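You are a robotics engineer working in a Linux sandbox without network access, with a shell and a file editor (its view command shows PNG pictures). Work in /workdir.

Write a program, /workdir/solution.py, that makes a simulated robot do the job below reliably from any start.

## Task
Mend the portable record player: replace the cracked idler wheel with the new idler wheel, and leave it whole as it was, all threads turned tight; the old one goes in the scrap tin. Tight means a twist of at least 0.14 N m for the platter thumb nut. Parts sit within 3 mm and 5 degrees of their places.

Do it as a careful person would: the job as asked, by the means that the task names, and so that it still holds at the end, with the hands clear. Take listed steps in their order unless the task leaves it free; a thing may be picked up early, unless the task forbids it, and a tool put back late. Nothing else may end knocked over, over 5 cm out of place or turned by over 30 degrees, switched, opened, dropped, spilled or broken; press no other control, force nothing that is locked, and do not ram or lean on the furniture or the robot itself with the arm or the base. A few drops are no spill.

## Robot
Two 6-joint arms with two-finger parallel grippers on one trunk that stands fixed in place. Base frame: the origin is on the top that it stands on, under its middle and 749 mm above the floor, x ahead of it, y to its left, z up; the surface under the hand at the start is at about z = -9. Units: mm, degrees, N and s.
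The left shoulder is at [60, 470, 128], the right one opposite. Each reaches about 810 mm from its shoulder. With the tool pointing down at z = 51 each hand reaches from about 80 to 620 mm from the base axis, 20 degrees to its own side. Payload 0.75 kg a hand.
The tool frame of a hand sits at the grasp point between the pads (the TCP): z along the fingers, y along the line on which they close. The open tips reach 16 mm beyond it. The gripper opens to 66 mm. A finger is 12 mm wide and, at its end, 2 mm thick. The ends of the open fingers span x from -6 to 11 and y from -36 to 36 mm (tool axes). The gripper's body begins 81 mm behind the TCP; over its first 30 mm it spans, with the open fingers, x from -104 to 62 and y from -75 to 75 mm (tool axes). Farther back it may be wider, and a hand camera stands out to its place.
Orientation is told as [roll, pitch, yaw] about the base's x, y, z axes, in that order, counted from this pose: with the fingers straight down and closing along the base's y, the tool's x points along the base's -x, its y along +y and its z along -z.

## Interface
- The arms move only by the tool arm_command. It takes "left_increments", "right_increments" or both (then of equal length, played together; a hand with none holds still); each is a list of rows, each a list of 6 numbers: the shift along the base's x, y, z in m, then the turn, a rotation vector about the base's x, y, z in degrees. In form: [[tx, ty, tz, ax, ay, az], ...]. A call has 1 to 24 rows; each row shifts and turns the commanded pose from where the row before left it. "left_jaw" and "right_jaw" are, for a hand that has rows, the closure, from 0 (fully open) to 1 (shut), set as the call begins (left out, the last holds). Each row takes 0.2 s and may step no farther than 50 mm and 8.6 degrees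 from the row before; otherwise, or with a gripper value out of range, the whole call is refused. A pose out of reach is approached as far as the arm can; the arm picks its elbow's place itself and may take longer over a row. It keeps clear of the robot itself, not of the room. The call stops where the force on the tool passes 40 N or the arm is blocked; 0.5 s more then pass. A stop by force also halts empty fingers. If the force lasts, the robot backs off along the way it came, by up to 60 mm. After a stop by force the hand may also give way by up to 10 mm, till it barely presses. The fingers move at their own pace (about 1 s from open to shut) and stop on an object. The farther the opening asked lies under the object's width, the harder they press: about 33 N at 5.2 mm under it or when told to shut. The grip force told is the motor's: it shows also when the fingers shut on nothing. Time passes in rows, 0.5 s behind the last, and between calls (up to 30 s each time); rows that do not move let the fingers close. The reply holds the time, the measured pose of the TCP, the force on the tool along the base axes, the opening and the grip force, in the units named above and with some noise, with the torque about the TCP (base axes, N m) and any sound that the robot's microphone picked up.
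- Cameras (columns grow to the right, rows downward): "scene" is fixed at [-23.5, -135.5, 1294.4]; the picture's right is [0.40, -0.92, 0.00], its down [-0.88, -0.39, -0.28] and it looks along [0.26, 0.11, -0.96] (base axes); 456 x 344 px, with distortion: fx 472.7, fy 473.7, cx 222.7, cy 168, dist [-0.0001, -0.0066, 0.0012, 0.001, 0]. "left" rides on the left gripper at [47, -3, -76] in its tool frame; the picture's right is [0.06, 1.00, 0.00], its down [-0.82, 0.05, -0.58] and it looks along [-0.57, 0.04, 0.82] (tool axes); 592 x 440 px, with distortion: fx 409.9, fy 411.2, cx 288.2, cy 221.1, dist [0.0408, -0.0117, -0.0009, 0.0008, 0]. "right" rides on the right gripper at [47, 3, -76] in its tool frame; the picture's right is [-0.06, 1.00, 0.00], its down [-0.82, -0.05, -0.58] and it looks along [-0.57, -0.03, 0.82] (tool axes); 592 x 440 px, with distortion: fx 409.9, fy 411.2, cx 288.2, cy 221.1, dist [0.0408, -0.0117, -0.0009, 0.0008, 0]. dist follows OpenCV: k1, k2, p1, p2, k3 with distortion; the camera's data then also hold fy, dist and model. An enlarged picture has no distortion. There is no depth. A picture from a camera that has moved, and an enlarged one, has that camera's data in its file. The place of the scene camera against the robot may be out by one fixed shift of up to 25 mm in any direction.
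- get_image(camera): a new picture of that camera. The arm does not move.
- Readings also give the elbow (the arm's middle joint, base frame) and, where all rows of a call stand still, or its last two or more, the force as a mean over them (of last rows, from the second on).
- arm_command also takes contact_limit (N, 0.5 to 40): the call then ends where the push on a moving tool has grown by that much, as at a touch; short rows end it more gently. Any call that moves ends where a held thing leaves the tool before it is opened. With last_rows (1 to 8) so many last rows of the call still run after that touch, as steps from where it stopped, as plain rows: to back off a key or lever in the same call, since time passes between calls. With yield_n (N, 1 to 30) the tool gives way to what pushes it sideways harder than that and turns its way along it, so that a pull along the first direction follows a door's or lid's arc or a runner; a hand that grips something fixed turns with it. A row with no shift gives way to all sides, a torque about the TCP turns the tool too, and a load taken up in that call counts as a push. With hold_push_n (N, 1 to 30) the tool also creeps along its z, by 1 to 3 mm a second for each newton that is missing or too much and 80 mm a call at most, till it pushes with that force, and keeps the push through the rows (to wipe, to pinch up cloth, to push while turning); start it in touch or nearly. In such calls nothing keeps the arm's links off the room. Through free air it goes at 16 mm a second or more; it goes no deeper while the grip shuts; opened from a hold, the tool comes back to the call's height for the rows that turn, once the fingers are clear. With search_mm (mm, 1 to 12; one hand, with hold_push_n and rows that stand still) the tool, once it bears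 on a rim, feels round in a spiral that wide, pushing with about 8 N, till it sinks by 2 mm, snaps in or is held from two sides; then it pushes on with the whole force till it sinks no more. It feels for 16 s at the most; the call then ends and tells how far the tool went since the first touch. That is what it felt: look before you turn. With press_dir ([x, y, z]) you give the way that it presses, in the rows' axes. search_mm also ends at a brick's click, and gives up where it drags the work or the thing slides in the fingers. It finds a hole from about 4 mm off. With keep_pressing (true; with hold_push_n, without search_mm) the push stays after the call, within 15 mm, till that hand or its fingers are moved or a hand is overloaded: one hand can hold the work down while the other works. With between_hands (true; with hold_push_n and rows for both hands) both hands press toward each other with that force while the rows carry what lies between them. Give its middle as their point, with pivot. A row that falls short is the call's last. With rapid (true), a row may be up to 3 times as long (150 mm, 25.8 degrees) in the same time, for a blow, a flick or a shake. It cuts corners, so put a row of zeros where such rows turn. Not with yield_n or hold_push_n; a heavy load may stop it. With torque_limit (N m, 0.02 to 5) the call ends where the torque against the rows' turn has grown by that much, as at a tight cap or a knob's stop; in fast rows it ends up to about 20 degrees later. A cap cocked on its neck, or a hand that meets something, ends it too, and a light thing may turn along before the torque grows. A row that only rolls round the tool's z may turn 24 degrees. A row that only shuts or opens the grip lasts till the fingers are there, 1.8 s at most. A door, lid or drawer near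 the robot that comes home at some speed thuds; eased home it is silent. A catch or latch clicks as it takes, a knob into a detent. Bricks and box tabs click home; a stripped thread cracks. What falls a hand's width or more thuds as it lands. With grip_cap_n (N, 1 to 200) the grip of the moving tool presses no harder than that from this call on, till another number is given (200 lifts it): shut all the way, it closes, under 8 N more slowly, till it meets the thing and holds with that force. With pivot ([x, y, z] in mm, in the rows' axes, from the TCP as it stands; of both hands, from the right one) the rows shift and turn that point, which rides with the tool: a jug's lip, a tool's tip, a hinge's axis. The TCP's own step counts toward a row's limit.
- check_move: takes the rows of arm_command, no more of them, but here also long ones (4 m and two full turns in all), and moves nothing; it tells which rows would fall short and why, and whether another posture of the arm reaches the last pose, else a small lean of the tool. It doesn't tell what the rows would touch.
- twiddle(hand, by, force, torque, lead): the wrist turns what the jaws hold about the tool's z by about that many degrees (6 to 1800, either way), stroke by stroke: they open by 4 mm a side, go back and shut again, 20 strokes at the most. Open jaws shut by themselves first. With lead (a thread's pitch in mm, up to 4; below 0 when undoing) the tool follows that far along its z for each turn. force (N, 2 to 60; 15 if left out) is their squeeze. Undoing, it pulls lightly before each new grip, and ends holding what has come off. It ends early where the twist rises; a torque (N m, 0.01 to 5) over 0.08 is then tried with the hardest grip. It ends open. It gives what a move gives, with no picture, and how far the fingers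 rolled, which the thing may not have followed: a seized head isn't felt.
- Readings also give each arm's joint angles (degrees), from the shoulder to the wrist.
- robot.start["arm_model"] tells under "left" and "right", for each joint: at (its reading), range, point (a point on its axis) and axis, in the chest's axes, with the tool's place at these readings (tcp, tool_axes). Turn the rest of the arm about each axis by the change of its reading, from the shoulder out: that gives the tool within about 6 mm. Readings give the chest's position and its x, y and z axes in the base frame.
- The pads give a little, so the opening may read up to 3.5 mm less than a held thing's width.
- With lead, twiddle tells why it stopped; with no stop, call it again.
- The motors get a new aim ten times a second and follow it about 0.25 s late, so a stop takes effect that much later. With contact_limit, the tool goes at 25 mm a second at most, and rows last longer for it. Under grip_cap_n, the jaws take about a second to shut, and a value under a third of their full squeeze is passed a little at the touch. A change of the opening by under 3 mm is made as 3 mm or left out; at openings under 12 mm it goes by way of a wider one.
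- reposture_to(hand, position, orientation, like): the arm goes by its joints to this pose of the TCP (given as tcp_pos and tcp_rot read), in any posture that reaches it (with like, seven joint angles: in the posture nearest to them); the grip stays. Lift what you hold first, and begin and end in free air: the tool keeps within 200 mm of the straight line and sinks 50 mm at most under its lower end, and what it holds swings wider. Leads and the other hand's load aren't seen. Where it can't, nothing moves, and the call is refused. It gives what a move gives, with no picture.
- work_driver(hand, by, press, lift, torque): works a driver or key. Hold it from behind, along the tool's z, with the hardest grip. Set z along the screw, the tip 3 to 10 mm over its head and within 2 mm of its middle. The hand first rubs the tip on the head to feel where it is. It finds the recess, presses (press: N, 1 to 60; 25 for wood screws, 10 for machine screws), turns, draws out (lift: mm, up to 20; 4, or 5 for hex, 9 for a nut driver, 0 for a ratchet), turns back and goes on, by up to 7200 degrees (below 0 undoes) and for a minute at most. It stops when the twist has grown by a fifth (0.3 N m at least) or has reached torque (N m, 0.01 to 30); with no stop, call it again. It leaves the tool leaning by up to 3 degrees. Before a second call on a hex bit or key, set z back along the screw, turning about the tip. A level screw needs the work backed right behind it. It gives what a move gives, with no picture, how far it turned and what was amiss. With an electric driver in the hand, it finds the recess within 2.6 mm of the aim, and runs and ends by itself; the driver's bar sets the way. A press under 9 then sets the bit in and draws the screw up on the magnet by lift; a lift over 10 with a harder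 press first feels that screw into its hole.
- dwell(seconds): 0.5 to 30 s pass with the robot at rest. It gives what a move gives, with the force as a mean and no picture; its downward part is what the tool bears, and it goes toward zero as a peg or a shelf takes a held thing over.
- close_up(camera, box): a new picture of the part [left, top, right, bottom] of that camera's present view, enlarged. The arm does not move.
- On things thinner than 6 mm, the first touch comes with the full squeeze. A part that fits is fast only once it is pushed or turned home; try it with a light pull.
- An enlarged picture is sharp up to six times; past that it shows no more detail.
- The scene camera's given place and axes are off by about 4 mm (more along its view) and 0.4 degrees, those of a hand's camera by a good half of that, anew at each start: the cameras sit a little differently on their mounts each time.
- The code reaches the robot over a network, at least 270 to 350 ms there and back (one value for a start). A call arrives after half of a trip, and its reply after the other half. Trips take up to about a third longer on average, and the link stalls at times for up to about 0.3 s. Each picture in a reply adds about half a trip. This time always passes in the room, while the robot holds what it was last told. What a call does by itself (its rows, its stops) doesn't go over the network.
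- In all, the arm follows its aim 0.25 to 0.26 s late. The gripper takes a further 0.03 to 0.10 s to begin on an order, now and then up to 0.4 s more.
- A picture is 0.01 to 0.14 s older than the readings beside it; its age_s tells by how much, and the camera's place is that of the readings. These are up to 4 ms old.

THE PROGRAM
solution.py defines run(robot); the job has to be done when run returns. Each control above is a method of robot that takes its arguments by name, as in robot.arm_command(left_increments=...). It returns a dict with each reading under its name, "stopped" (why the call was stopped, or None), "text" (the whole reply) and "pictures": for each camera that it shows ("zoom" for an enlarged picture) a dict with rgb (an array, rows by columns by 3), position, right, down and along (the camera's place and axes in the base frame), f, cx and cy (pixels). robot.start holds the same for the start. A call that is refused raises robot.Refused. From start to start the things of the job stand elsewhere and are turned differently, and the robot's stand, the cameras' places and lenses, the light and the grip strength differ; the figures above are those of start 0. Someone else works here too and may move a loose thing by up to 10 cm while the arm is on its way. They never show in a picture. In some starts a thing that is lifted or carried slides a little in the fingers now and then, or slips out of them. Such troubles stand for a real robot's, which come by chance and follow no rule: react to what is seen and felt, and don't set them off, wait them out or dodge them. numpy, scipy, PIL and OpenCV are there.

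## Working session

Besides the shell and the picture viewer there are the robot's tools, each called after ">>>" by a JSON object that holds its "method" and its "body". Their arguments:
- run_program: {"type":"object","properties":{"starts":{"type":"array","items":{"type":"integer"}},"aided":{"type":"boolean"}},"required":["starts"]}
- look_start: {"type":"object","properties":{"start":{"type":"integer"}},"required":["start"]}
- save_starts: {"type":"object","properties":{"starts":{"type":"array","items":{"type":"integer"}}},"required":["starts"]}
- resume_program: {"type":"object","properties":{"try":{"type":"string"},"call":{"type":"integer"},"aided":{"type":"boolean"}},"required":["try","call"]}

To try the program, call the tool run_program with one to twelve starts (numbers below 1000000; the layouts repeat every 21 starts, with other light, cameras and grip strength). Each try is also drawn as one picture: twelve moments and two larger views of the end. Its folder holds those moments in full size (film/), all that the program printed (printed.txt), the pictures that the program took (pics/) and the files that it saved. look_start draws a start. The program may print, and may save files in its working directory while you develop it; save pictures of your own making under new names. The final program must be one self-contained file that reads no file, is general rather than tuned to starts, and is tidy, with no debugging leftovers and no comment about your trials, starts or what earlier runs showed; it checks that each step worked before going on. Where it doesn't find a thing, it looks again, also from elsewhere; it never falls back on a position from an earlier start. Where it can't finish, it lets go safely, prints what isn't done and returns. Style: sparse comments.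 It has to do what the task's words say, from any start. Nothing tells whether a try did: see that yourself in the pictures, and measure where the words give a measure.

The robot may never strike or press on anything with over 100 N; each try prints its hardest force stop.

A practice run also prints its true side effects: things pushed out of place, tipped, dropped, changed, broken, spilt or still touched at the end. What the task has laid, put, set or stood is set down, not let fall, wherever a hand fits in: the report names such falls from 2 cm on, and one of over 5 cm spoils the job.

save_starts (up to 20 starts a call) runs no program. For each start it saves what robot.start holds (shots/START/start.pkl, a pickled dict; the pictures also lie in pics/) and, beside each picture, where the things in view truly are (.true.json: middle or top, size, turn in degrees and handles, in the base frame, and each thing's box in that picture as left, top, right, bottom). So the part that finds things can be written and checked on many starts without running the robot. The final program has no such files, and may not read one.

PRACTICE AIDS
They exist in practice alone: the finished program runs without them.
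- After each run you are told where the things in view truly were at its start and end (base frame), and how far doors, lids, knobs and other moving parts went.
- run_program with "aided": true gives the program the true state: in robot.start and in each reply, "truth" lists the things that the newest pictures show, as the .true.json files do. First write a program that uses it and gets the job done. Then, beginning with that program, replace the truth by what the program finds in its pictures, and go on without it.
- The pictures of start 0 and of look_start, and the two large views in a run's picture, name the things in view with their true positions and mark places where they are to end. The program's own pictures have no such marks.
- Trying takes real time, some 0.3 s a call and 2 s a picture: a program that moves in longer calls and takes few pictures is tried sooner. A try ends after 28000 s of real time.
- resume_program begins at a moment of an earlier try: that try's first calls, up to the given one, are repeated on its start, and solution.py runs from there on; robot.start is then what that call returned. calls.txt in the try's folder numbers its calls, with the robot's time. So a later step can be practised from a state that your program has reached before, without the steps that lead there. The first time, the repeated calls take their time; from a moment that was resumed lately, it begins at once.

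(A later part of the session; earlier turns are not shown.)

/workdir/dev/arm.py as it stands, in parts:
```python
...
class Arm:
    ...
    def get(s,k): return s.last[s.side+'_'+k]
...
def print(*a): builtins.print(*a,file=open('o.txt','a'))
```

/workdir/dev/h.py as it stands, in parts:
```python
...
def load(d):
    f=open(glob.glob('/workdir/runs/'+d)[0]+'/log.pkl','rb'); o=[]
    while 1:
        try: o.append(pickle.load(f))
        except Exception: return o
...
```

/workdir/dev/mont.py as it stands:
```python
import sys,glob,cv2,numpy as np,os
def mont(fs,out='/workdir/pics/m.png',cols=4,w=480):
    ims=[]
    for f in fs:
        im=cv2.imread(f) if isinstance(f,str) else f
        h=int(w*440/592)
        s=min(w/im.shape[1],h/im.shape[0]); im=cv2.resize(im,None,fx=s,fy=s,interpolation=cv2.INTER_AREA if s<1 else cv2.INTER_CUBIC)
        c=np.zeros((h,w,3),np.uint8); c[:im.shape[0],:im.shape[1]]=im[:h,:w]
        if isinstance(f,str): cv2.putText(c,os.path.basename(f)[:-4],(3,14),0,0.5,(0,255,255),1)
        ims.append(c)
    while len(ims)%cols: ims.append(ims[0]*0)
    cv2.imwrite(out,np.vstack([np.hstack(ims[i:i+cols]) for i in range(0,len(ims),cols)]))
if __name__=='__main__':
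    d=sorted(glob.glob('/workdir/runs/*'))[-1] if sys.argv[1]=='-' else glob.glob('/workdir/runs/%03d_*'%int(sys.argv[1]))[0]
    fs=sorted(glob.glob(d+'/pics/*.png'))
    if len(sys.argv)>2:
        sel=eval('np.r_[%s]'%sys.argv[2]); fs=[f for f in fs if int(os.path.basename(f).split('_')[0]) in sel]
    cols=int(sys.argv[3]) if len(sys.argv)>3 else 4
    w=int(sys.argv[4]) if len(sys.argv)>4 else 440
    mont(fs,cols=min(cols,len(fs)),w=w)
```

View /workdir/pics/m.png

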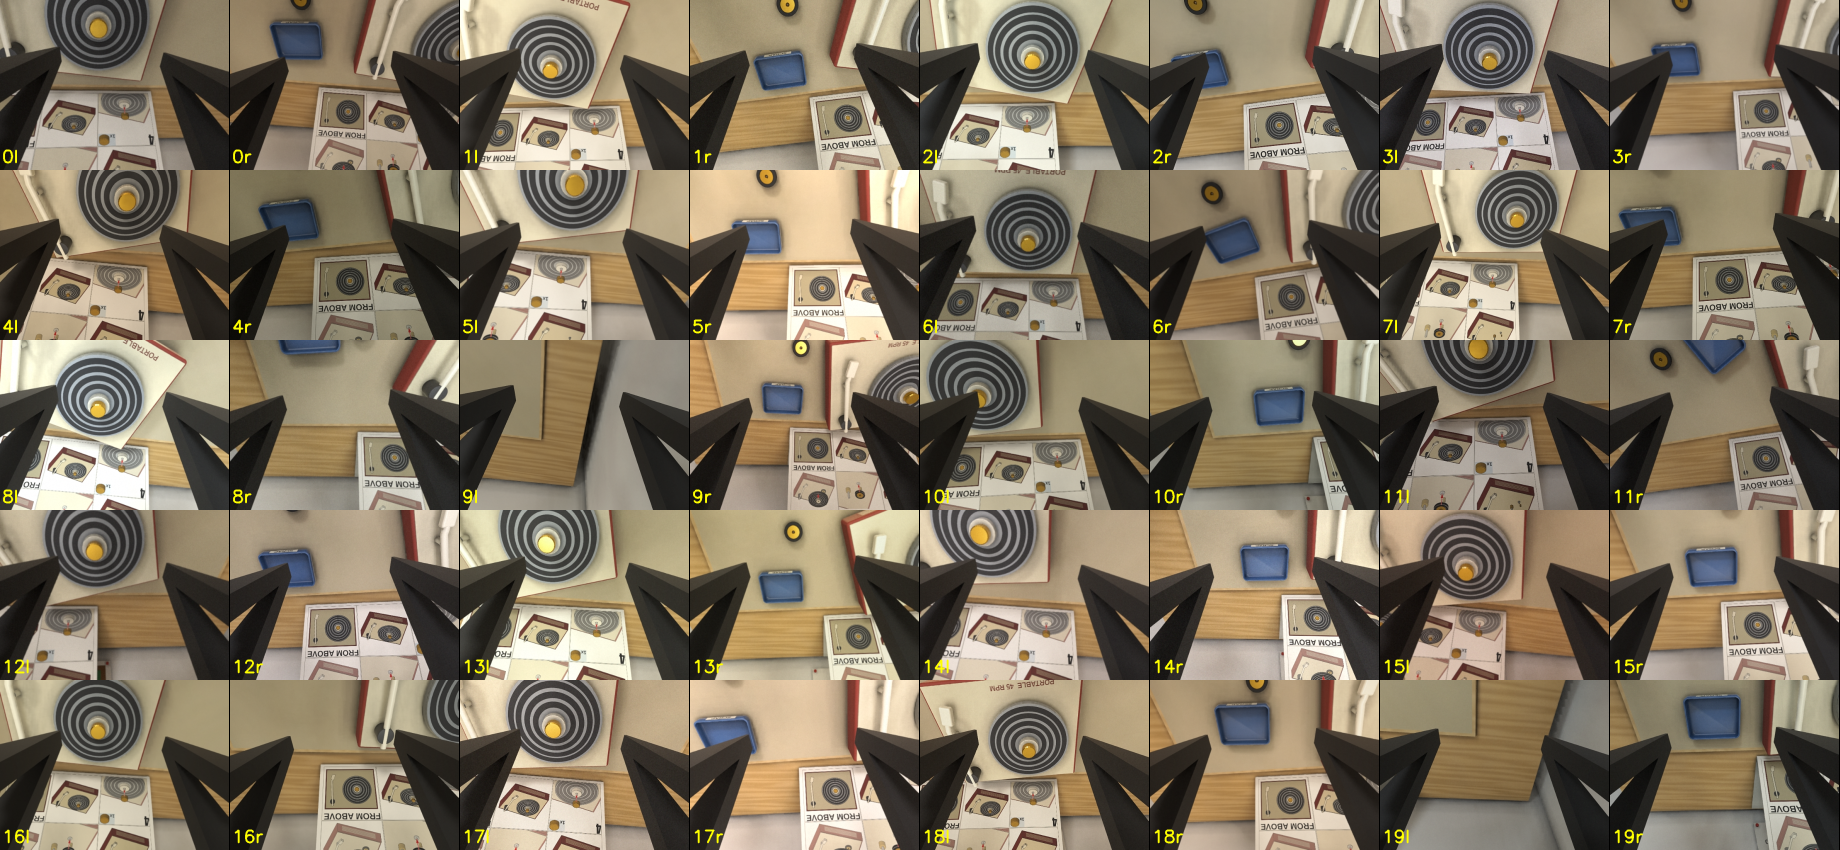

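View /workdir/start0/pics/000_scene.png

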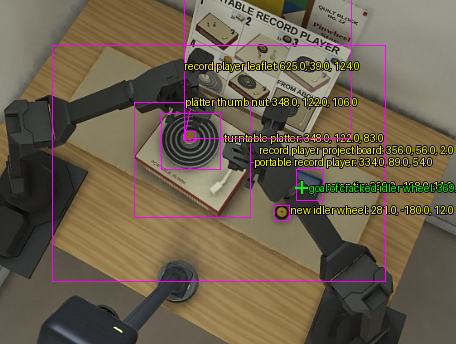

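```bash
cd /workdir && python3 dev/mont.py 010 1:200 4 440; ls runs/010_start0 runs/010_start0/pics; cat runs/010_start0/o.txt | cut -c1-230 | head -70
```

```text
runs/010_start0:
calls.txt
d.pkl
e.pkl
f.pkl
film
film.png
log.pkl
o.txt
pics
printed.txt
solution.py

runs/010_start0/pics:
096_left.json
096_left.png
105_left.json
105_left.png
109_left.json
109_left.png
112_zoom.json
112_zoom.png
118_left.json
118_left.png
124_left.json
124_left.png
135_left.json
135_left.png
137_left.json
137_left.png
138_zoom.json
138_zoom.png
141_left.json
141_left.png
142_zoom.json
142_zoom.png
144_left.json
144_left.png
145_zoom.json
145_zoom.png
147_left.json
147_left.png
148_zoom.json
148_zoom.png
l jt 154.9 [338.1 125.2 122.2]  qe [-0.   -0.74 -0.11  0.12  0.02 -1.04] [-0.3, 2.0, 0.8] 0.03 37.8 0.1 
l jaw 157.3 [337.7 124.4 122.3]  qe [-0.03 -0.75 -0.08 -0.05  0.09 -0.12] [5.3, -5.7, 6.6] 0.01 25.2 17.3 
l mv 159.5 [336.2 125.7 158.7] err [-0.8  0.6 -5. ] [ 0.5  0.3 -0.3] qe [ 0.11 -2.4  -1.02 -0.    0.38  0.46] [0.0, 0.2, -7.2] -0.06 25.2 17.3 
l mv 162.4 [290.1 398.3 156.8] err [ 0.1 -1.7  3. ] [-0.3 -0.8 -0.3] qe [-0.51 -1.6   0.19  0.18  0.37 -0.34] [8.6, -3.5, 0.3] 0.0 25.2 17.0 
l mv 164.7 [291.  400.4  33.2] err [1.  0.4 1.4] [-0.5 -0.3  0.2] qe [ 0.16  0.12  0.13 -0.27 -0.31  0.3 ] [1.2, -0.9, 5.8] -0.07 25.2 17.5 
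l mv 166.3 [290.4 399.6  25.5] err [ 0.4 -0.4 -0.3] [-0.1 -0.1  0.2] qe [ 0.15 -0.17  0.13 -0.15 -0.17  0.16] [-0.9, 0.9, 2.3] 0.05 25.2 17.3 
l mv 167.5 [290.5 399.2  22.6] err [ 0.5 -0.8 -0.2] [ 0.1  0.2 -0.2] qe [ 0.02 -0.39  0.39 -0.06 -0.48 -0.28] [-0.2, -0.1, 3.8] 0.0 25.2 17.2 
l mv 168.7 [291.2 400.6  20.4] err [1.2 0.6 0.6] [ 0.1 -0.2  0.2] qe [-0.22 -0.08  0.24  0.13 -0.32  0.03] [1.3, -0.5, 5.9] 0.02 25.2 17.7 
l mv 169.9 [290.9 398.8  17.3] err [ 0.9 -1.2  0.5] [-0.1 -0.2 -0.1] qe [ 0.04 -0.12  0.26  0.15 -0.28 -0.36] [1.4, 1.2, 9.8] 0.02 25.2 17.2 
l mv 171.2 [291.1 399.2  16.7] err [ 1.1 -0.8  2.9] [-0.2 -0.2 -0.6] qe [-0.32  0.34  0.38 -0.24 -0.74  0.31] [-1.6, -4.1, 15.8] -0.11 25.2 17.6 
{'name': 'platter thumb nut', 'centre': [303.0, 397.0, 7.0], 'size': [26.0, 26.0, 14.0], 'yaw': 169.0, 'tilt': 0, 'foot_top_z': [0.0, 14.0]}
l jaw 173.9 [289.  391.8  15.8]  qe [-1.11  0.27  0.21 -2.04 -0.29 -0.19] [-3.8, -13.9, 15.2] 0.32 54.0 0.0 
l mv 175.5 [291.4 400.7  80.5] err [1.4 0.7 0.7] [-0.2 -0.7  0.1] qe [-0.01 -1.62 -0.91 -0.13  0.8  -0.1 ] [0.9, -1.3, -8.1] 0.08 56.1 0.0 
{'name': 'platter thumb nut', 'centre': [303.0, 397.0, 7.0], 'size': [26.0, 26.0, 14.0], 'yaw': 169.0, 'tilt': 0, 'foot_top_z': [0.0, 14.0]}
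l mv 177.6 [289.7 399.9 160.7] err [-0.3 -0.1  0.9] [ 0.1 -0.3  0.2] qe [ 0.01 -1.52 -0.87  0.06  0.54 -0.15] [1.8, 0.5, -6.3] -0.02 56.1 0.0 
l mv 180.0 [336.2 127.  139.3] err [-0.9  1.8 -3.5] [0.5 0.6 0.1] qe [ 0.3  -0.21 -1.11  0.08  0.26 -0.32] [-8.9, 10.3, -3.4] 0.0 56.1 0.0 
l mv 182.5 [336.9 123.9  99.7] err [-0.1 -1.3 -2.1] [ 0.3  0.  -0.6] qe [ 0.01 -0.47  0.37  0.11 -0.52 -0.03] [1.5, -1.6, 4.4] 0.01 56.1 0.1 
l mv 183.8 [337.2 123.8  99.5] err [ 0.1 -1.3 -2.3] [-0.1  0.2 -0.1] qe [-0.18 -2.09  0.37  0.02 -0.33  0.4 ] [5.5, -9.4, 4.0] -0.1 56.1 0.1 
l mv 184.8 [337.2 124.8  99.7] err [ 0.1 -0.3 -2.1] [0.2 0.3 0. ] qe [-0.14 -2.13  0.47 -0.23  0.2   0.3 ] [9.0, -11.0, 1.2] 0.01 56.1 0.1 
l jaw 187.0 [336.5 126.5  99.7]  qe [-0.07 -1.88  0.08 -0.23  0.24  0.07] [4.5, -7.5, -0.4] 0.04 37.2 32.6 
KEEP d 23
l mv 188.9 [336.6 125.3 104.1] err [-0.4  0.1 -2.7] [ 0.6  0.2 -0. ] qe [ 0.12 -2.18 -0.74  0.08  0.07 -0.45] [-2.7, 4.9, -8.3] 0.02 37.2 32.5 
[{'name': 'turntable platter', 'centre': [348.0, 122.0, 88.0], 'size': [160.0, 160.0, 30.0], 'yaw': -99.0, 'tilt': 0, 'foot_top_z': [72.0, 103.0]}]
l mv 190.3 [336.6 125.4 111.5] err [-0.5  0.3 -5.3] [ 1.   0.7 -0.2] qe [-0.19 -2.66 -0.44  0.27 -0.39 -0.16] [-3.2, 3.0, -9.7] 0.0 37.2 32.2 
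[{'name': 'turntable platter', 'centre': [348.0, 122.0, 95.0], 'size': [160.0, 160.0, 30.0], 'yaw': -99.0, 'tilt': 1, 'foot_top_z': [78.0, 111.0]}]
l mv 192.2 [337.  125.9 125. ] err [-0.1  0.7 -6.8] [0.5 0.6 0.5] qe [-0.08 -2.79 -0.96  0.13  0.19 -0.14] [0.6, -2.0, -8.1] -0.04 37.2 32.9 
[{'name': 'turntable platter', 'centre': [348.0, 122.0, 108.0], 'size': [160.0, 160.0, 30.0], 'yaw': -98.0, 'tilt': 0, 'foot_top_z': [93.0, 124.0]}]
l mv 194.6 [337.2 124.3 157.1] err [ 0.2 -0.8 -4.7] [ 0.5  0.5 -0.1] qe [ 0.19 -3.12 -0.6  -0.09 -0.08 -0.23] [0.8, -0.3, -9.5] 0.04 37.2 32.6 
[{'name': 'turntable platter', 'centre': [348.0, 121.0, 141.0], 'size': [160.0, 160.0, 30.0], 'yaw': -99.0, 'tilt': 0, 'foot_top_z': [125.0, 156.0]}]
l mv 197.5 [410.2 346.  161.5] err [ 0.2  1.  -0.3] [ 0.  -0.3 -0.1] qe [-0.1  -2.47 -0.07  0.01 -0.11 -0.21] [13.3, -5.5, -0.1] 0.03 37.2 32.4 
l mv 199.6 [409.6 344.3  46.6] err [-0.4 -0.7 -1.2] [0.1 0.1 0.3] qe [ 0.05 -0.36  0.05  0.27 -0.24 -0.24] [1.7, -0.2, 1.2] 0.04 37.2 33.0 
l mv 201.2 [410.  345.   38.1] err [-0.   0.  -1.7] [0.1 0.1 0.3] qe [-0.16 -0.5   0.04  0.27 -0.13 -0.58] [1.2, -0.3, 3.1] 0.01 37.2 32.7 
l mv 202.2 [410.4 344.8  35.7] err [ 0.4 -0.2 -1.1] [0.1 0.1 0.3] qe [-0.16 -0.6   0.17  0.27 -0.2  -0.59] [0.7, -1.7, 2.6] 0.04 37.2 32.9 
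l mv 203.2 [410.5 344.7  33.5] err [ 0.5 -0.3 -0.3] [0.  0.1 0.3] qe [-0.17 -0.53  0.25  0.27 -0.35 -0.59] [1.2, -0.5, 1.6] 0.0 37.2 32.1 
l mv 204.4 [410.6 344.7  31. ] err [ 0.6 -0.3  0.2] [-0.  -0.1  0.2] qe [-0.17 -0.4   0.16  0.27 -0.2  -0.48] [3.2, -1.6, 6.3] -0.02 37.2 32.8 
l mv 205.7 [410.6 344.7  30.9] err [ 0.6 -0.3  3.1] [-0.  -0.1  0.2] qe [-0.17 -0.07  0.35  0.27 -0.69 -0.48] [0.9, -1.0, 12.8] -0.03 37.2 32.5 
l jaw 207.9 [413.5 349.   31.1]  qe [ 0.63 -0.04  0.35  0.22 -0.34  0.45] [1.8, 1.9, 9.0] -0.17 65.7 0.0 
l mv 210.1 [409.1 342.9 166.3] err [-0.9 -2.1  2.5] [-0.3 -0.6  0.2] qe [-0.06 -2.01 -0.96  0.15  0.4  -0.24] [0.8, -0.1, -6.0] 0.02 66.0 0.0 
{'name': 'turntable platter', 'centre': [424.0, 341.0, 15.0], 'size': [160.0, 160.0, 30.0], 'yaw': -67.0, 'tilt': 0, 'foot_top_z': [0.0, 31.0]}
KEEP e 38
l mv 213.8 [290.7 182.8 251.1] err [ 0.1 -0.2  0.4] [-0.2 -0.2 -0.1] qe [ 0.09 -0.23 -0.89  0.28  0.39 -0.23] [-8.0, 9.9, -7.6] 0.01 66.0 0.0 
l mv 218.2 [265.6 127.  168.1] err [0.3 0.4 0.7] [-0.2 -0.  -0. ] qe [ 0.2  -0.14 -0.03 -0.17 -0.1   0.16] [1.5, -1.9, 4.6] -0.04 66.0 0.1 
l mv 222.4 [282.3 193.1 150.8] err [-0.1 -0.2  4.4] [-0.5 -0.4 -0. ] qe [-0.2  -1.74  0.13  0.33 -0.23 -0.32] [5.9, -9.8, 1.8] -0.03 66.0 0.1 
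l mv 226.7 [351.3 195.1 167.3] err [ 0.3 -0.5 -0.1] [-0.2 -0.3  0.2] qe [-0.22 -0.11 -1.05 -0.12  0.7  -0.45] [-9.3, 6.9, -4.6] 0.07 66.0 0.1 
KEEP f 50
```

View /workdir/pics/m.png

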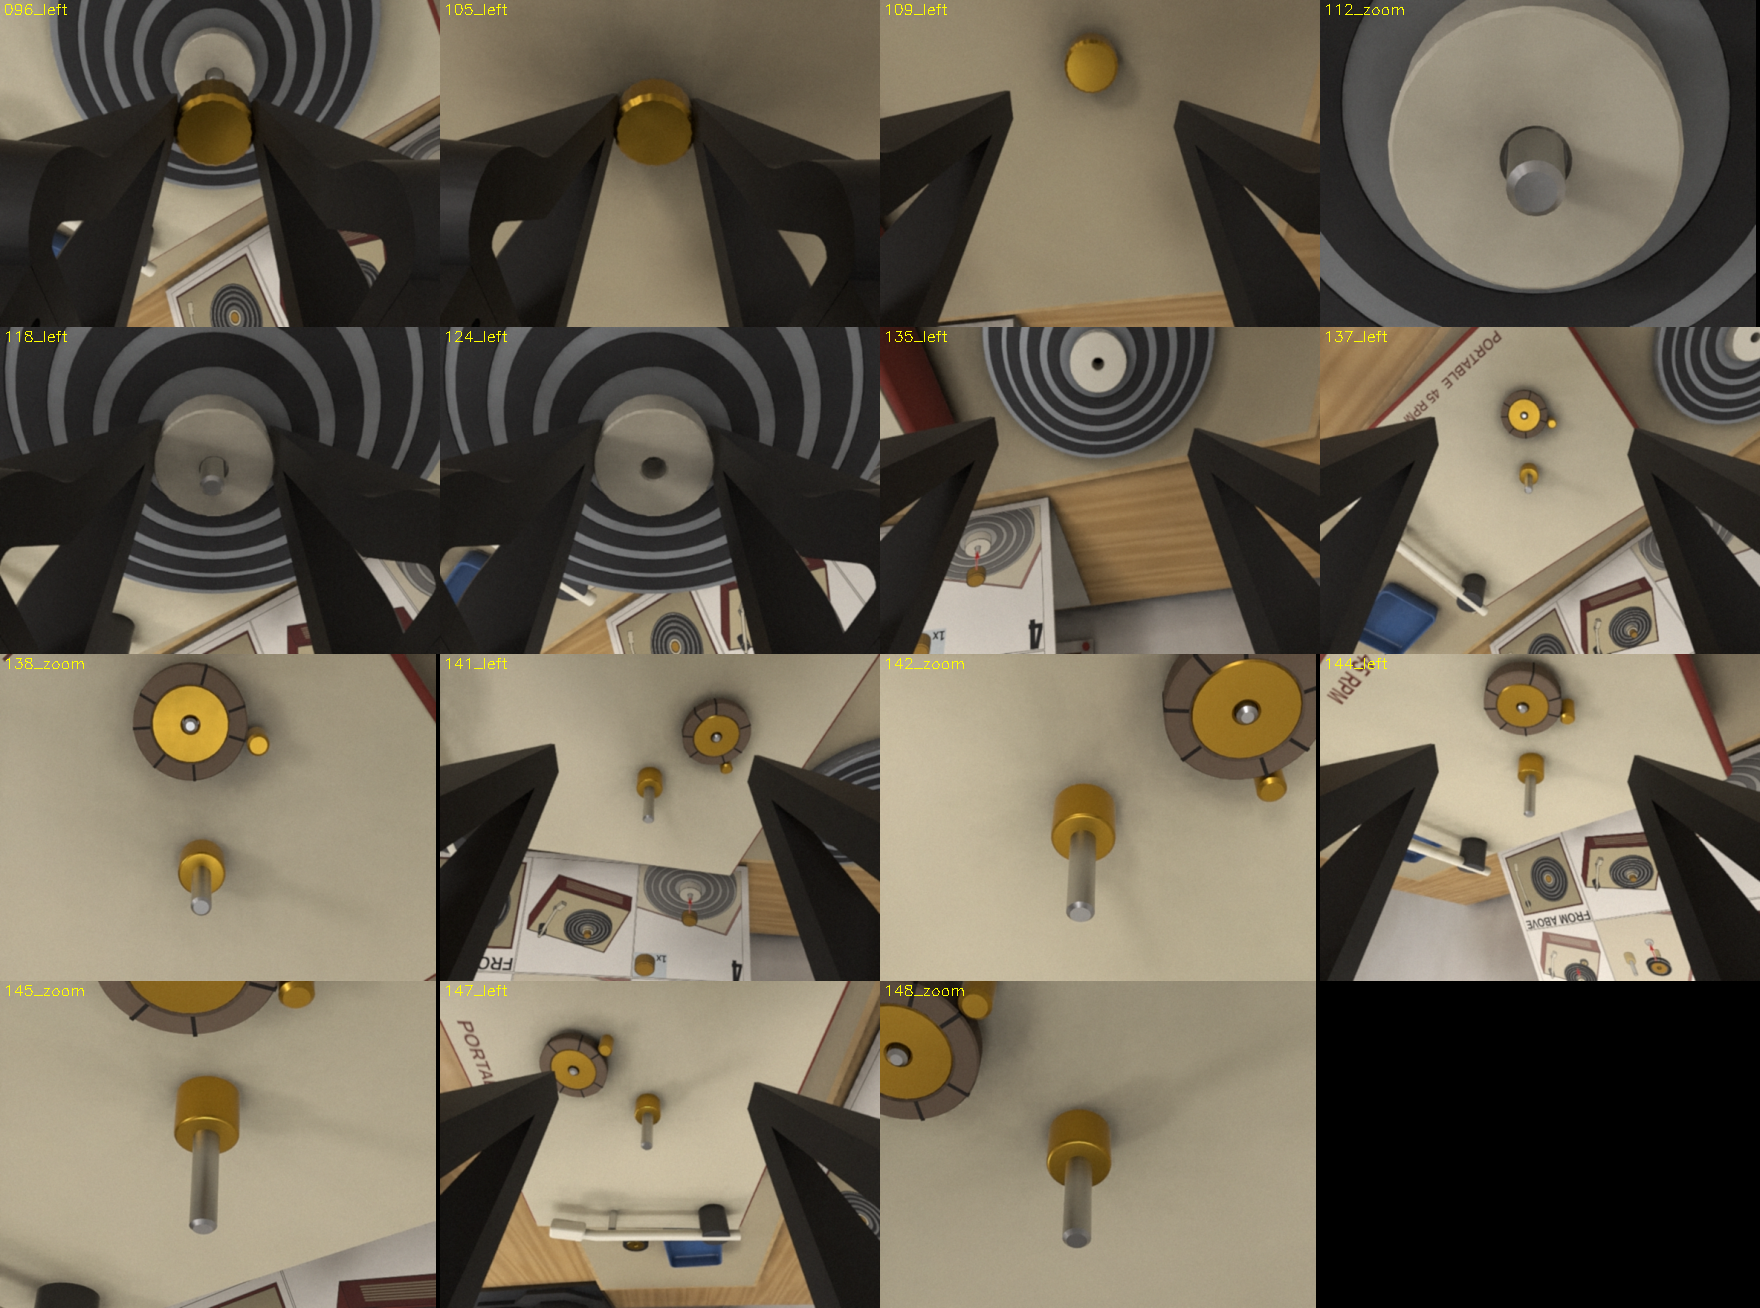

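```bash
cd /workdir && python3 -c "
import pickle,numpy as np
np.set_printoptions(precision=2,suppress=True,linewidth=200)
s=pickle.load(open('shots/0/start.pkl','rb'))
print(s.keys())
for k in('left','right'):
    m=s['arm_model'][k]
    for kk,v in m.items(): print(k,kk,np.array(v).round(2).tolist())
print(s['text'][:1500])
"; cat runs/009_start0/o.txt | cut -c1-200 | sed -n 1,60p
```

```text
dict_keys(['stopped', 'text', 't', 'left_tcp_pos', 'left_tcp_rot', 'left_ft_force', 'left_ft_torque', 'left_opening', 'left_grip_force', 'left_joint angles', 'left_elbow', 'right_tcp_pos', 'right_tcp_rot', 'right_ft_force', 'right_ft_torque', 'right_opening', 'right_grip_force', 'right_joint angles', 'right_elbow', 'chest position', 'chest axes', 'pictures', 'arm_model'])
left at [51.89, 18.79, 0.0, 57.59, 0.0, 104.44, 51.79]
left range [[-175.0, 175.0], [-104.0, 70.0], [0.0, 0.0], [2.0, 178.0], [-175.0, 175.0], [-105.0, 126.0], [-175.0, 175.0]]
left point [[60.0, 470.0, -48.0], [60.0, 470.0, 0.0], [60.0, 470.0, 0.0], [154.4, 349.6, 264.9], [274.4, 196.7, 311.9], [334.4, 120.2, 335.5], [333.5, 121.4, 230.8]]
left axis [[0.0, 0.0, -1.0], [0.79, 0.62, 0.0], [0.0, 0.0, 0.0], [0.79, 0.62, 0.0], [-0.6, 0.76, -0.24], [0.79, 0.62, 0.0], [0.01, -0.01, 1.0]]Traceback (most recent call last):
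  File "<string>", line 8, in <module>
    for kk,v in m.items(): print(k,kk,np.array(v).round(2).tolist())
                                      ~~~~~~~~~~~~~~~~~^^^
numpy._core._exceptions._UFuncOutputCastingError: Cannot cast ufunc 'multiply' output from dtype('float64') to dtype('bool') with casting rule 'same_kind'
cat: runs/009_start0/o.txt: No such file or directory
```

```bash
cd /workdir && python3 -c "
import json,glob,numpy as np
for n in range(20):
    th={}
    for f in glob.glob('shots/%d/pics/*.true.json'%n):
        for t in json.load(open(f))['things']: th[t['name']]=t
    def g(k):
        t=th.get(k); return '-' if t is None else '%s %d'%([int(x) for x in t['centre']],t['yaw'])
    print(n,'P',g('turntable platter'),'W',g('new idler wheel'),'T',g('scrap tin'),'B',g('record player project board'),'L',g('record player leaflet'),[k for k in th if k not in('turntable platter','new idler wheel','scrap tin','record player project board','record player leaflet','phono scrap','platter thumb nut','portable record player')])
"; cat runs/010_start0/printed.txt | tail -20
```

```text
0 P [348, 122, 83] -100 W [281, -180, 12] -95 T [369, -198, 11] -89 B [356, 56, 2] -94 L [625, 39, 124] -94 []
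1 P [370, 7, 91] -102 W [328, -267, 20] -87 T [466, -297, 19] -86 B [371, -23, 10] -86 L [645, -17, 132] -86 []
2 P [376, 164, 84] -101 W [306, -227, 13] -90 T [442, -265, 12] -89 B [362, 14, 3] -89 L [653, 20, 125] -88 []
3 P [361, 77, 91] -93 W [296, -293, 20] -90 T [432, -329, 19] -88 B [349, -52, 10] -88 L [634, 32, 132] -87 []
4 P [340, 145, 86] -74 W [289, -181, 15] -89 T [425, -217, 14] -88 B [342, 61, 5] -88 L [636, 20, 126] -90 []
5 P [342, 114, 89] -77 W [299, -257, 18] -92 T [433, -299, 17] -91 B [363, -18, 8] -91 L [633, -22, 129] -91 []
6 P [370, 76, 90] -87 W [332, -235, 19] -87 T [441, -219, 18] 104 B [376, 8, 9] -86 L [651, 31, 131] -86 []
7 P [320, 169, 85] -86 W [284, -248, 14] -91 T [420, -286, 13] -89 B [342, -7, 4] -89 L [612, -4, 126] -89 []
8 P [374, 20, 90] -112 W [291, -245, 19] -94 T [283, -340, 18] -91 B [362, -8, 9] -93 L [642, -51, 130] -94 []
9 P [378, -56, 92] -84 W [289, -297, 21] -96 T [420, -348, 20] -95 B [369, -63, 11] -95 L - []
10 P [358, -4, 90] -81 W [314, -231, 19] -89 T [451, -266, 18] -88 B [365, 11, 9] -88 L [641, 43, 131] -88 []
11 P [331, 106, 84] -66 W [311, -300, 13] -85 T [281, -196, 12] 34 B [345, -55, 3] -84 L [620, 38, 124] -85 []
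12 P [356, 159, 89] -73 W [299, -232, 18] -90 T [434, -269, 17] -89 B [354, 9, 8] -89 L [648, -46, 129] -90 []
13 P [358, 57, 87] -75 W [297, -245, 16] -94 T [430, -291, 15] -93 B [369, -8, 6] -93 L [651, 24, 128] -92 []
14 P [329, 71, 88] -87 W [285, -150, 17] -94 T [418, -197, 16] -93 B [358, 86, 7] -93 L [635, 46, 129] -94 []
15 P [367, 29, 90] -80 W [287, -247, 19] -94 T [420, -295, 18] -93 B [360, -11, 9] -93 L [639, -84, 131] -93 []
16 P [335, 75, 88] -96 W [244, -170, 17] -96 T [145, -178, 16] 99 B [322, 65, 7] -94 L [607, 6, 129] -93 []
17 P [361, 140, 88] -84 W [289, -250, 18] -92 T [424, -293, 17] -91 B [354, -11, 8] -91 L [643, 59, 129] -92 []
18 P [374, 118, 92] -82 W [315, -181, 21] -89 T [397, -216, 20] -92 B [367, 61, 11] -88 L [646, 4, 133] -88 []
19 P [367, -21, 82] -86 W [284, -254, 12] -92 T [419, -295, 11] -90 B [346, -14, 2] -90 L [621, 15, 123] -90 []
```

```bash
cd /workdir && cat dev/e3.py; cut -c1-220 runs/009_start0/printed.txt | sed -n 1,50p; python3 -c "
import pickle,numpy as np
s=pickle.load(open('shots/0/start.pkl','rb'))
print(s['arm_model']['right'])
"
```

```text
def run(robot):
    robot=Log(robot)
    np.set_printoptions(precision=2,suppress=True,linewidth=200)
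    side='left'; ch=Chain(robot.start,side)
    Arm0(robot,'right').go([300,-400,220],aim(20))
    L=Arm0(robot,side); L.show=lambda:0
    G=pose(aim(-52),[340,110,190]); q=ch.ik(G)
    r=robot.reposture_to(hand=side,position=list(G[:3,3]),orientation=[0,0,-52],like=list(np.insert(np.degrees(q),2,0)))
    print(r['text']); L.cmd=G; L.last=r
    f=open('o.txt','w')
    qp=[q]
    def rep(tag):
        qm=ch.ik(L.T); print(tag.ljust(10),'mv',np.degrees(qm-qp[0]),'err',np.degrees(q-qm),(L.T[:3,3]-L.cmd[:3,3]).round(1),L.last['left_ft_force'],file=f); qp[0]=qm
    rep('re')
    for j,st,n in((0,.15,4),(1,.4,8),(2,.3,7),(4,.4,3)):
        for s in [4]+[1]*2+[-1]*n+[1]*n+[-6]:
            q=q.copy(); q[j]+=np.radians(s*st); G=ch.fk(q); L.go(G[:3,3],G[:3,:3],still=0); rep('%d %.2f'%(j,s*st))
    f.close()
cal [-0.03  0.09  0.08 -0.41  3.5   0.03  0.01  0.02  0.    0.01  0.    0.   -6.94  4.15 -2.37] 0.8049411635600869
l mv 7.6 [261.7 126.1 183.4] err [ 0.2 -0.6  0. ] [-0.1 -0.2 -0.2] qe [ 0.12 -0.19  0.06 -0.14 -0.21  0.25] [0.3, -1.2, 5.7] -0.02 66.0 0.0 
cal [-0.04  0.49  0.09 -0.68  3.1  -3.26  0.51 -1.07 -1.01 -0.01  0.05  0.05 -2.15 -2.06 -2.41] 2.678019181150211
l mv 11.6 [272.6 203.9 162.1] err [-0.3  0.1  5.2] [-0.9 -0.4  0.3] qe [-0.13 -1.52  0.06  0.17 -0.23 -0.37] [5.0, -8.7, 2.9] 0.0 66.0 0.0 
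cal [-0.01  0.2   0.57 -0.73  2.87 -3.49  0.29  0.12 -3.19  0.03  0.03  0.04 -1.44  0.65  1.84] 3.8634865257499733
l mv 15.7 [350.9 205.  182.1] err [-0.9  1.9 -0.7] [0.6 0.2 0.1] qe [-0.2  -0.2  -0.62  0.19 -0.02 -0.51] [-9.9, 7.3, -4.4] 0.09 66.0 0.1 
cal [ 0.    0.08  0.62 -0.72  2.85 -3.53  0.43  0.18 -3.29  0.1   0.07  0.06 -0.33  0.34  0.37] 7.537587471277306
l mv 19.6 [306.8 161.9 168.2] err [-0.6  0.9 -0.8] [ 0.2  0.2 -0. ] qe [ 0.2  -0.19 -0.73 -0.11  0.1   0.23] [-6.7, 9.3, -5.4] -0.03 66.0 0.1 
cal [ 0.    0.04  0.36 -0.72  3.15 -3.53  0.41  0.76 -3.97  0.11  0.07  0.07 -0.08  0.06  2.36] 8.50286757740721
l mv 22.0 [337.  125.  138.5] err [-0.  -0.1 -0.3] [ 0.3 -0.  -0. ] qe [-0.25 -0.35 -0.46  0.08 -0.51 -0.45] [-7.1, 8.2, -0.4] 0.03 44.1 0.2 
l mv 23.6 [337.  124.9 119.5] err [-0.1 -0.3  0.7] [-0.  -0.1  0. ] qe [-0.23 -0.18  0.1   0.33 -0.37 -0.47] [1.1, -1.8, 4.4] 0.01 44.1 0.1 
KEEP a 13
l jt 26.0 [337.4 125.1 117.3]  qe [-0.12 -0.36 -0.07  0.16 -0.07 -0.94] [-1.0, 2.0, 0.7] 0.03 44.1 0.0 
l jaw 28.6 [337.2 124.9 117.3]  qe [-0.14 -0.38 -0.05  0.12 -0.09 -0.24] [-4.2, 3.3, 0.3] -0.03 24.9 19.2 
l jt 33.5 [337.  124.9 117.8]  qe [ -0.05  -0.35   0.02  -0.11  -0.23 360.92] [-1.8, 1.7, 7.5] -0.1 24.9 19.5 
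l jt 34.9 [337.1 125.  118.3]  qe [ -0.08  -2.87  -0.09  -0.03  -0.1  360.17] [10.6, -12.4, -2.7] -0.02 24.9 19.3 
{'name': 'platter thumb nut', 'centre': [348.0, 122.0, 107.0], 'size': [26.0, 26.0, 14.0], 'yaw': -163.0, 'tilt': 0, 'foot_top_z': [100.0, 114.0]} 0.47144423227709353
l jt 36.6 [337.  124.9 118.1]  qe [ -0.08  -0.82  -0.2   -0.06   0.06 359.87] [4.2, -5.8, 4.0] -0.06 24.9 19.4 
l jaw 38.6 [337.2 125.4 117.8]  qe [ -0.08  -0.81  -0.28   0.07   0.08 359.93] [4.3, -6.2, 2.1] 0.02 37.8 0.1 
l jt 42.5 [337.  126.6 117.8]  qe [-0.   -0.79 -0.3   0.09 -0.15 -0.7 ] [-1.5, 0.5, 0.4] 0.0 37.8 0.0 
l jaw 44.9 [336.6 125.2 117.5]  qe [-0.16 -0.81 -0.33  0.09  0.11 -0.35] [-2.8, 4.0, 0.2] -0.01 25.2 19.2 
l jt 49.7 [336.9 125.4 118.2]  qe [ -0.06  -0.79  -0.22  -0.04  -0.05 360.29] [-4.0, 4.9, 0.6] -0.03 25.2 19.4 
l jt 51.1 [336.9 125.3 118.6]  qe [ -0.12  -2.96  -0.21   0.07  -0.05 360.  ] [7.2, -8.9, -5.8] -0.03 25.2 19.1 
{'name': 'platter thumb nut', 'centre': [348.0, 122.0, 108.0], 'size': [26.0, 26.0, 14.0], 'yaw': 135.0, 'tilt': 0, 'foot_top_z': [101.0, 115.0]} 0.39227436193334597
l jt 52.8 [336.9 125.3 118.3]  qe [ -0.12  -0.98  -0.24   0.07   0.   360.  ] [4.0, -4.7, 5.9] -0.01 25.2 19.4 
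l jaw 54.9 [337.3 124.9 117.7]  qe [ -0.1   -0.97  -0.39   0.05   0.36 360.02] [5.0, -6.1, 2.8] 0.02 38.1 0.1 
l jt 58.7 [336.1 126.5 117.7]  qe [-0.02 -0.99 -0.34 -0.09 -0.24 -0.87] [-1.4, 2.1, -0.5] 0.04 38.1 0.0 
l jaw 61.1 [336.  125.7 117.8]  qe [-0.13 -0.98 -0.35 -0.02 -0.09 -0.3 ] [0.7, -2.3, 0.7] 0.03 24.6 18.3 
l jt 65.9 [336.8 126.1 118. ]  qe [ -0.05  -1.01  -0.25   0.05  -0.18 360.57] [-4.1, 4.9, 1.0] -0.07 24.0 19.3 
l jt 67.2 [336.9 126.1 118.3]  qe [ -0.06  -2.99  -0.2    0.07  -0.23 360.16] [0.5, -1.4, -9.2] -0.04 24.0 19.7 
{'name': 'platter thumb nut', 'centre': [348.0, 122.0, 109.0], 'size': [26.0, 26.0, 14.0], 'yaw': 74.0, 'tilt': 0, 'foot_top_z': [102.0, 116.0]} 0.29925804439773174
l jt 68.9 [336.8 126.  118. ]  qe [ -0.08  -1.01  -0.24   0.1   -0.17 359.73] [3.8, -4.0, 5.5] -0.03 24.0 19.7 
l jaw 70.9 [337.5 125.2 117.8]  qe [ -0.11  -1.04  -0.23   0.18   0.12 359.67] [5.3, -5.4, 2.2] 0.02 38.1 0.1 
l jt 74.7 [337.7 125.3 117.9]  qe [-0.08 -1.04 -0.2   0.18  0.11 -0.89] [4.4, -5.4, 1.8] -0.01 38.1 0.1 
l jaw 77.1 [337.1 124.9 117.8]  qe [-0.12 -1.01 -0.27  0.05  0.19 -0.29] [-0.3, -0.2, 0.3] -0.02 24.9 18.8 
l jt 82.0 [336.9 125.  118.6]  qe [ -0.11  -0.94  -0.22  -0.02   0.04 360.54] [-1.2, 1.7, 0.1] -0.04 24.9 18.6 
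l jt 83.5 [337.  125.  118.9]  qe [ -0.14  -3.05  -0.09   0.08  -0.13 359.88] [5.9, -8.3, -4.7] -0.04 24.9 18.0 
{'name': 'platter thumb nut', 'centre': [348.0, 122.0, 109.0], 'size': [26.0, 26.0, 14.0], 'yaw': 14.0, 'tilt': 0, 'foot_top_z': [102.0, 116.0]} 0.3194321524140946
l jt 85.2 [337.  125.  118.6]  qe [ -0.11  -1.01  -0.21   0.02   0.04 359.92] [4.6, -7.9, 4.5] 0.04 24.9 18.2 
l jaw 87.2 [337.  125.7 118.5]  qe [ -0.1   -1.02  -0.2    0.13  -0.13 359.9 ] [-1.9, 2.6, -1.2] 0.05 37.8 0.0 
l jt 91.0 [336.9 125.  118.4]  qe [-0.11 -1.06 -0.17  0.01 -0.01 -0.48] [2.4, -3.5, 1.2] 0.01 37.8 0.1 
l jaw 93.5 [337.2 125.  118.4]  qe [-0.1  -1.04 -0.2   0.04  0.09 -0.17] [-4.2, 2.4, -0.8] 0.01 24.9 19.1 
l jt 98.3 [336.9 124.8 119.1]  qe [ -0.1   -0.95  -0.2   -0.07   0.05 360.56] [0.6, -0.5, 0.9] -0.04 24.9 18.6 
l jt 99.8 [336.9 124.8 119.4]  qe [ -0.14  -3.04  -0.08   0.02  -0.11 359.99] [7.4, -9.4, -3.8] 0.0 24.9 19.0 
{'name': 'platter thumb nut', 'centre': [348.0, 122.0, 110.0], 'size': [26.0, 26.0, 14.0], 'yaw': -48.0, 'tilt': 0, 'foot_top_z': [103.0, 117.0]} 0.319484698382297
l jt 101.5 [336.9 124.8 119.2]  qe [ -0.07  -1.02  -0.15  -0.13  -0.02 360.1 ] [0.7, -2.4, 2.0] 0.0 24.9 19.2 
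l jaw 103.5 [337.2 125.  119.2]  qe [ -0.09  -1.05  -0.1    0.01  -0.08 360.14] [-0.4, 0.8, -0.1] 0.02 37.8 0.0 
l jt 107.4 [337.1 125.3 119.1]  qe [-0.12 -1.08 -0.07  0.13 -0.18 -0.92] [-3.0, 3.4, -1.4] 0.07 37.8 0.0 
l jaw 109.8 [337.4 124.7 119.2]  qe [-0.12 -1.06 -0.09  0.1   0.03 -0.21] [-3.4, 4.1, -0.6] -0.03 24.0 20.0 
l jt 114.7 [337.  124.4 120. ]  qe [ -0.16  -1.    -0.03   0.02  -0.07 360.46] [-0.3, 0.0, 0.7] -0.09 24.0 19.8 
{'at': [60.35, 19.79, 0.0, 49.15, 0.07, 111.83, 60.29], 'range': [[-175.0, 175.0], [-104.0, 70.0], [0.0, 0.0], [2.0, 178.0], [-175.0, 175.0], [-105.0, 126.0], [-175.0, 175.0]], 'point': [[60.0, -470.0, -48.0], [60.0, -470.0, 0.0], [60.0, -470.0, 0.0], [138.0, -333.0, 262.2], [230.3, -170.9, 334.1], [276.4, -89.8, 370.0], [275.7, -90.9, 265.3]], 'axis': [[0.0, 0.0, 1.0], [-0.8691, 0.4947, 0.0], [0.0, 0.0, 0.0], [-0.8691, 0.4947, 0.0], [0.4616, 0.811, 0.3595], [-0.8693, 0.4943, 0.0012], [-0.0076, -0.011, -0.9999]], 'slides': [False, False, False, False, False, False, False], 'tcp': [275.0, -92.0, 170.3], 'tool_axes': [[-1.0, -0.0007, 0.0068], [-0.0007, 0.9999, -0.011], [-0.0068, -0.011, -0.9999]]}
```

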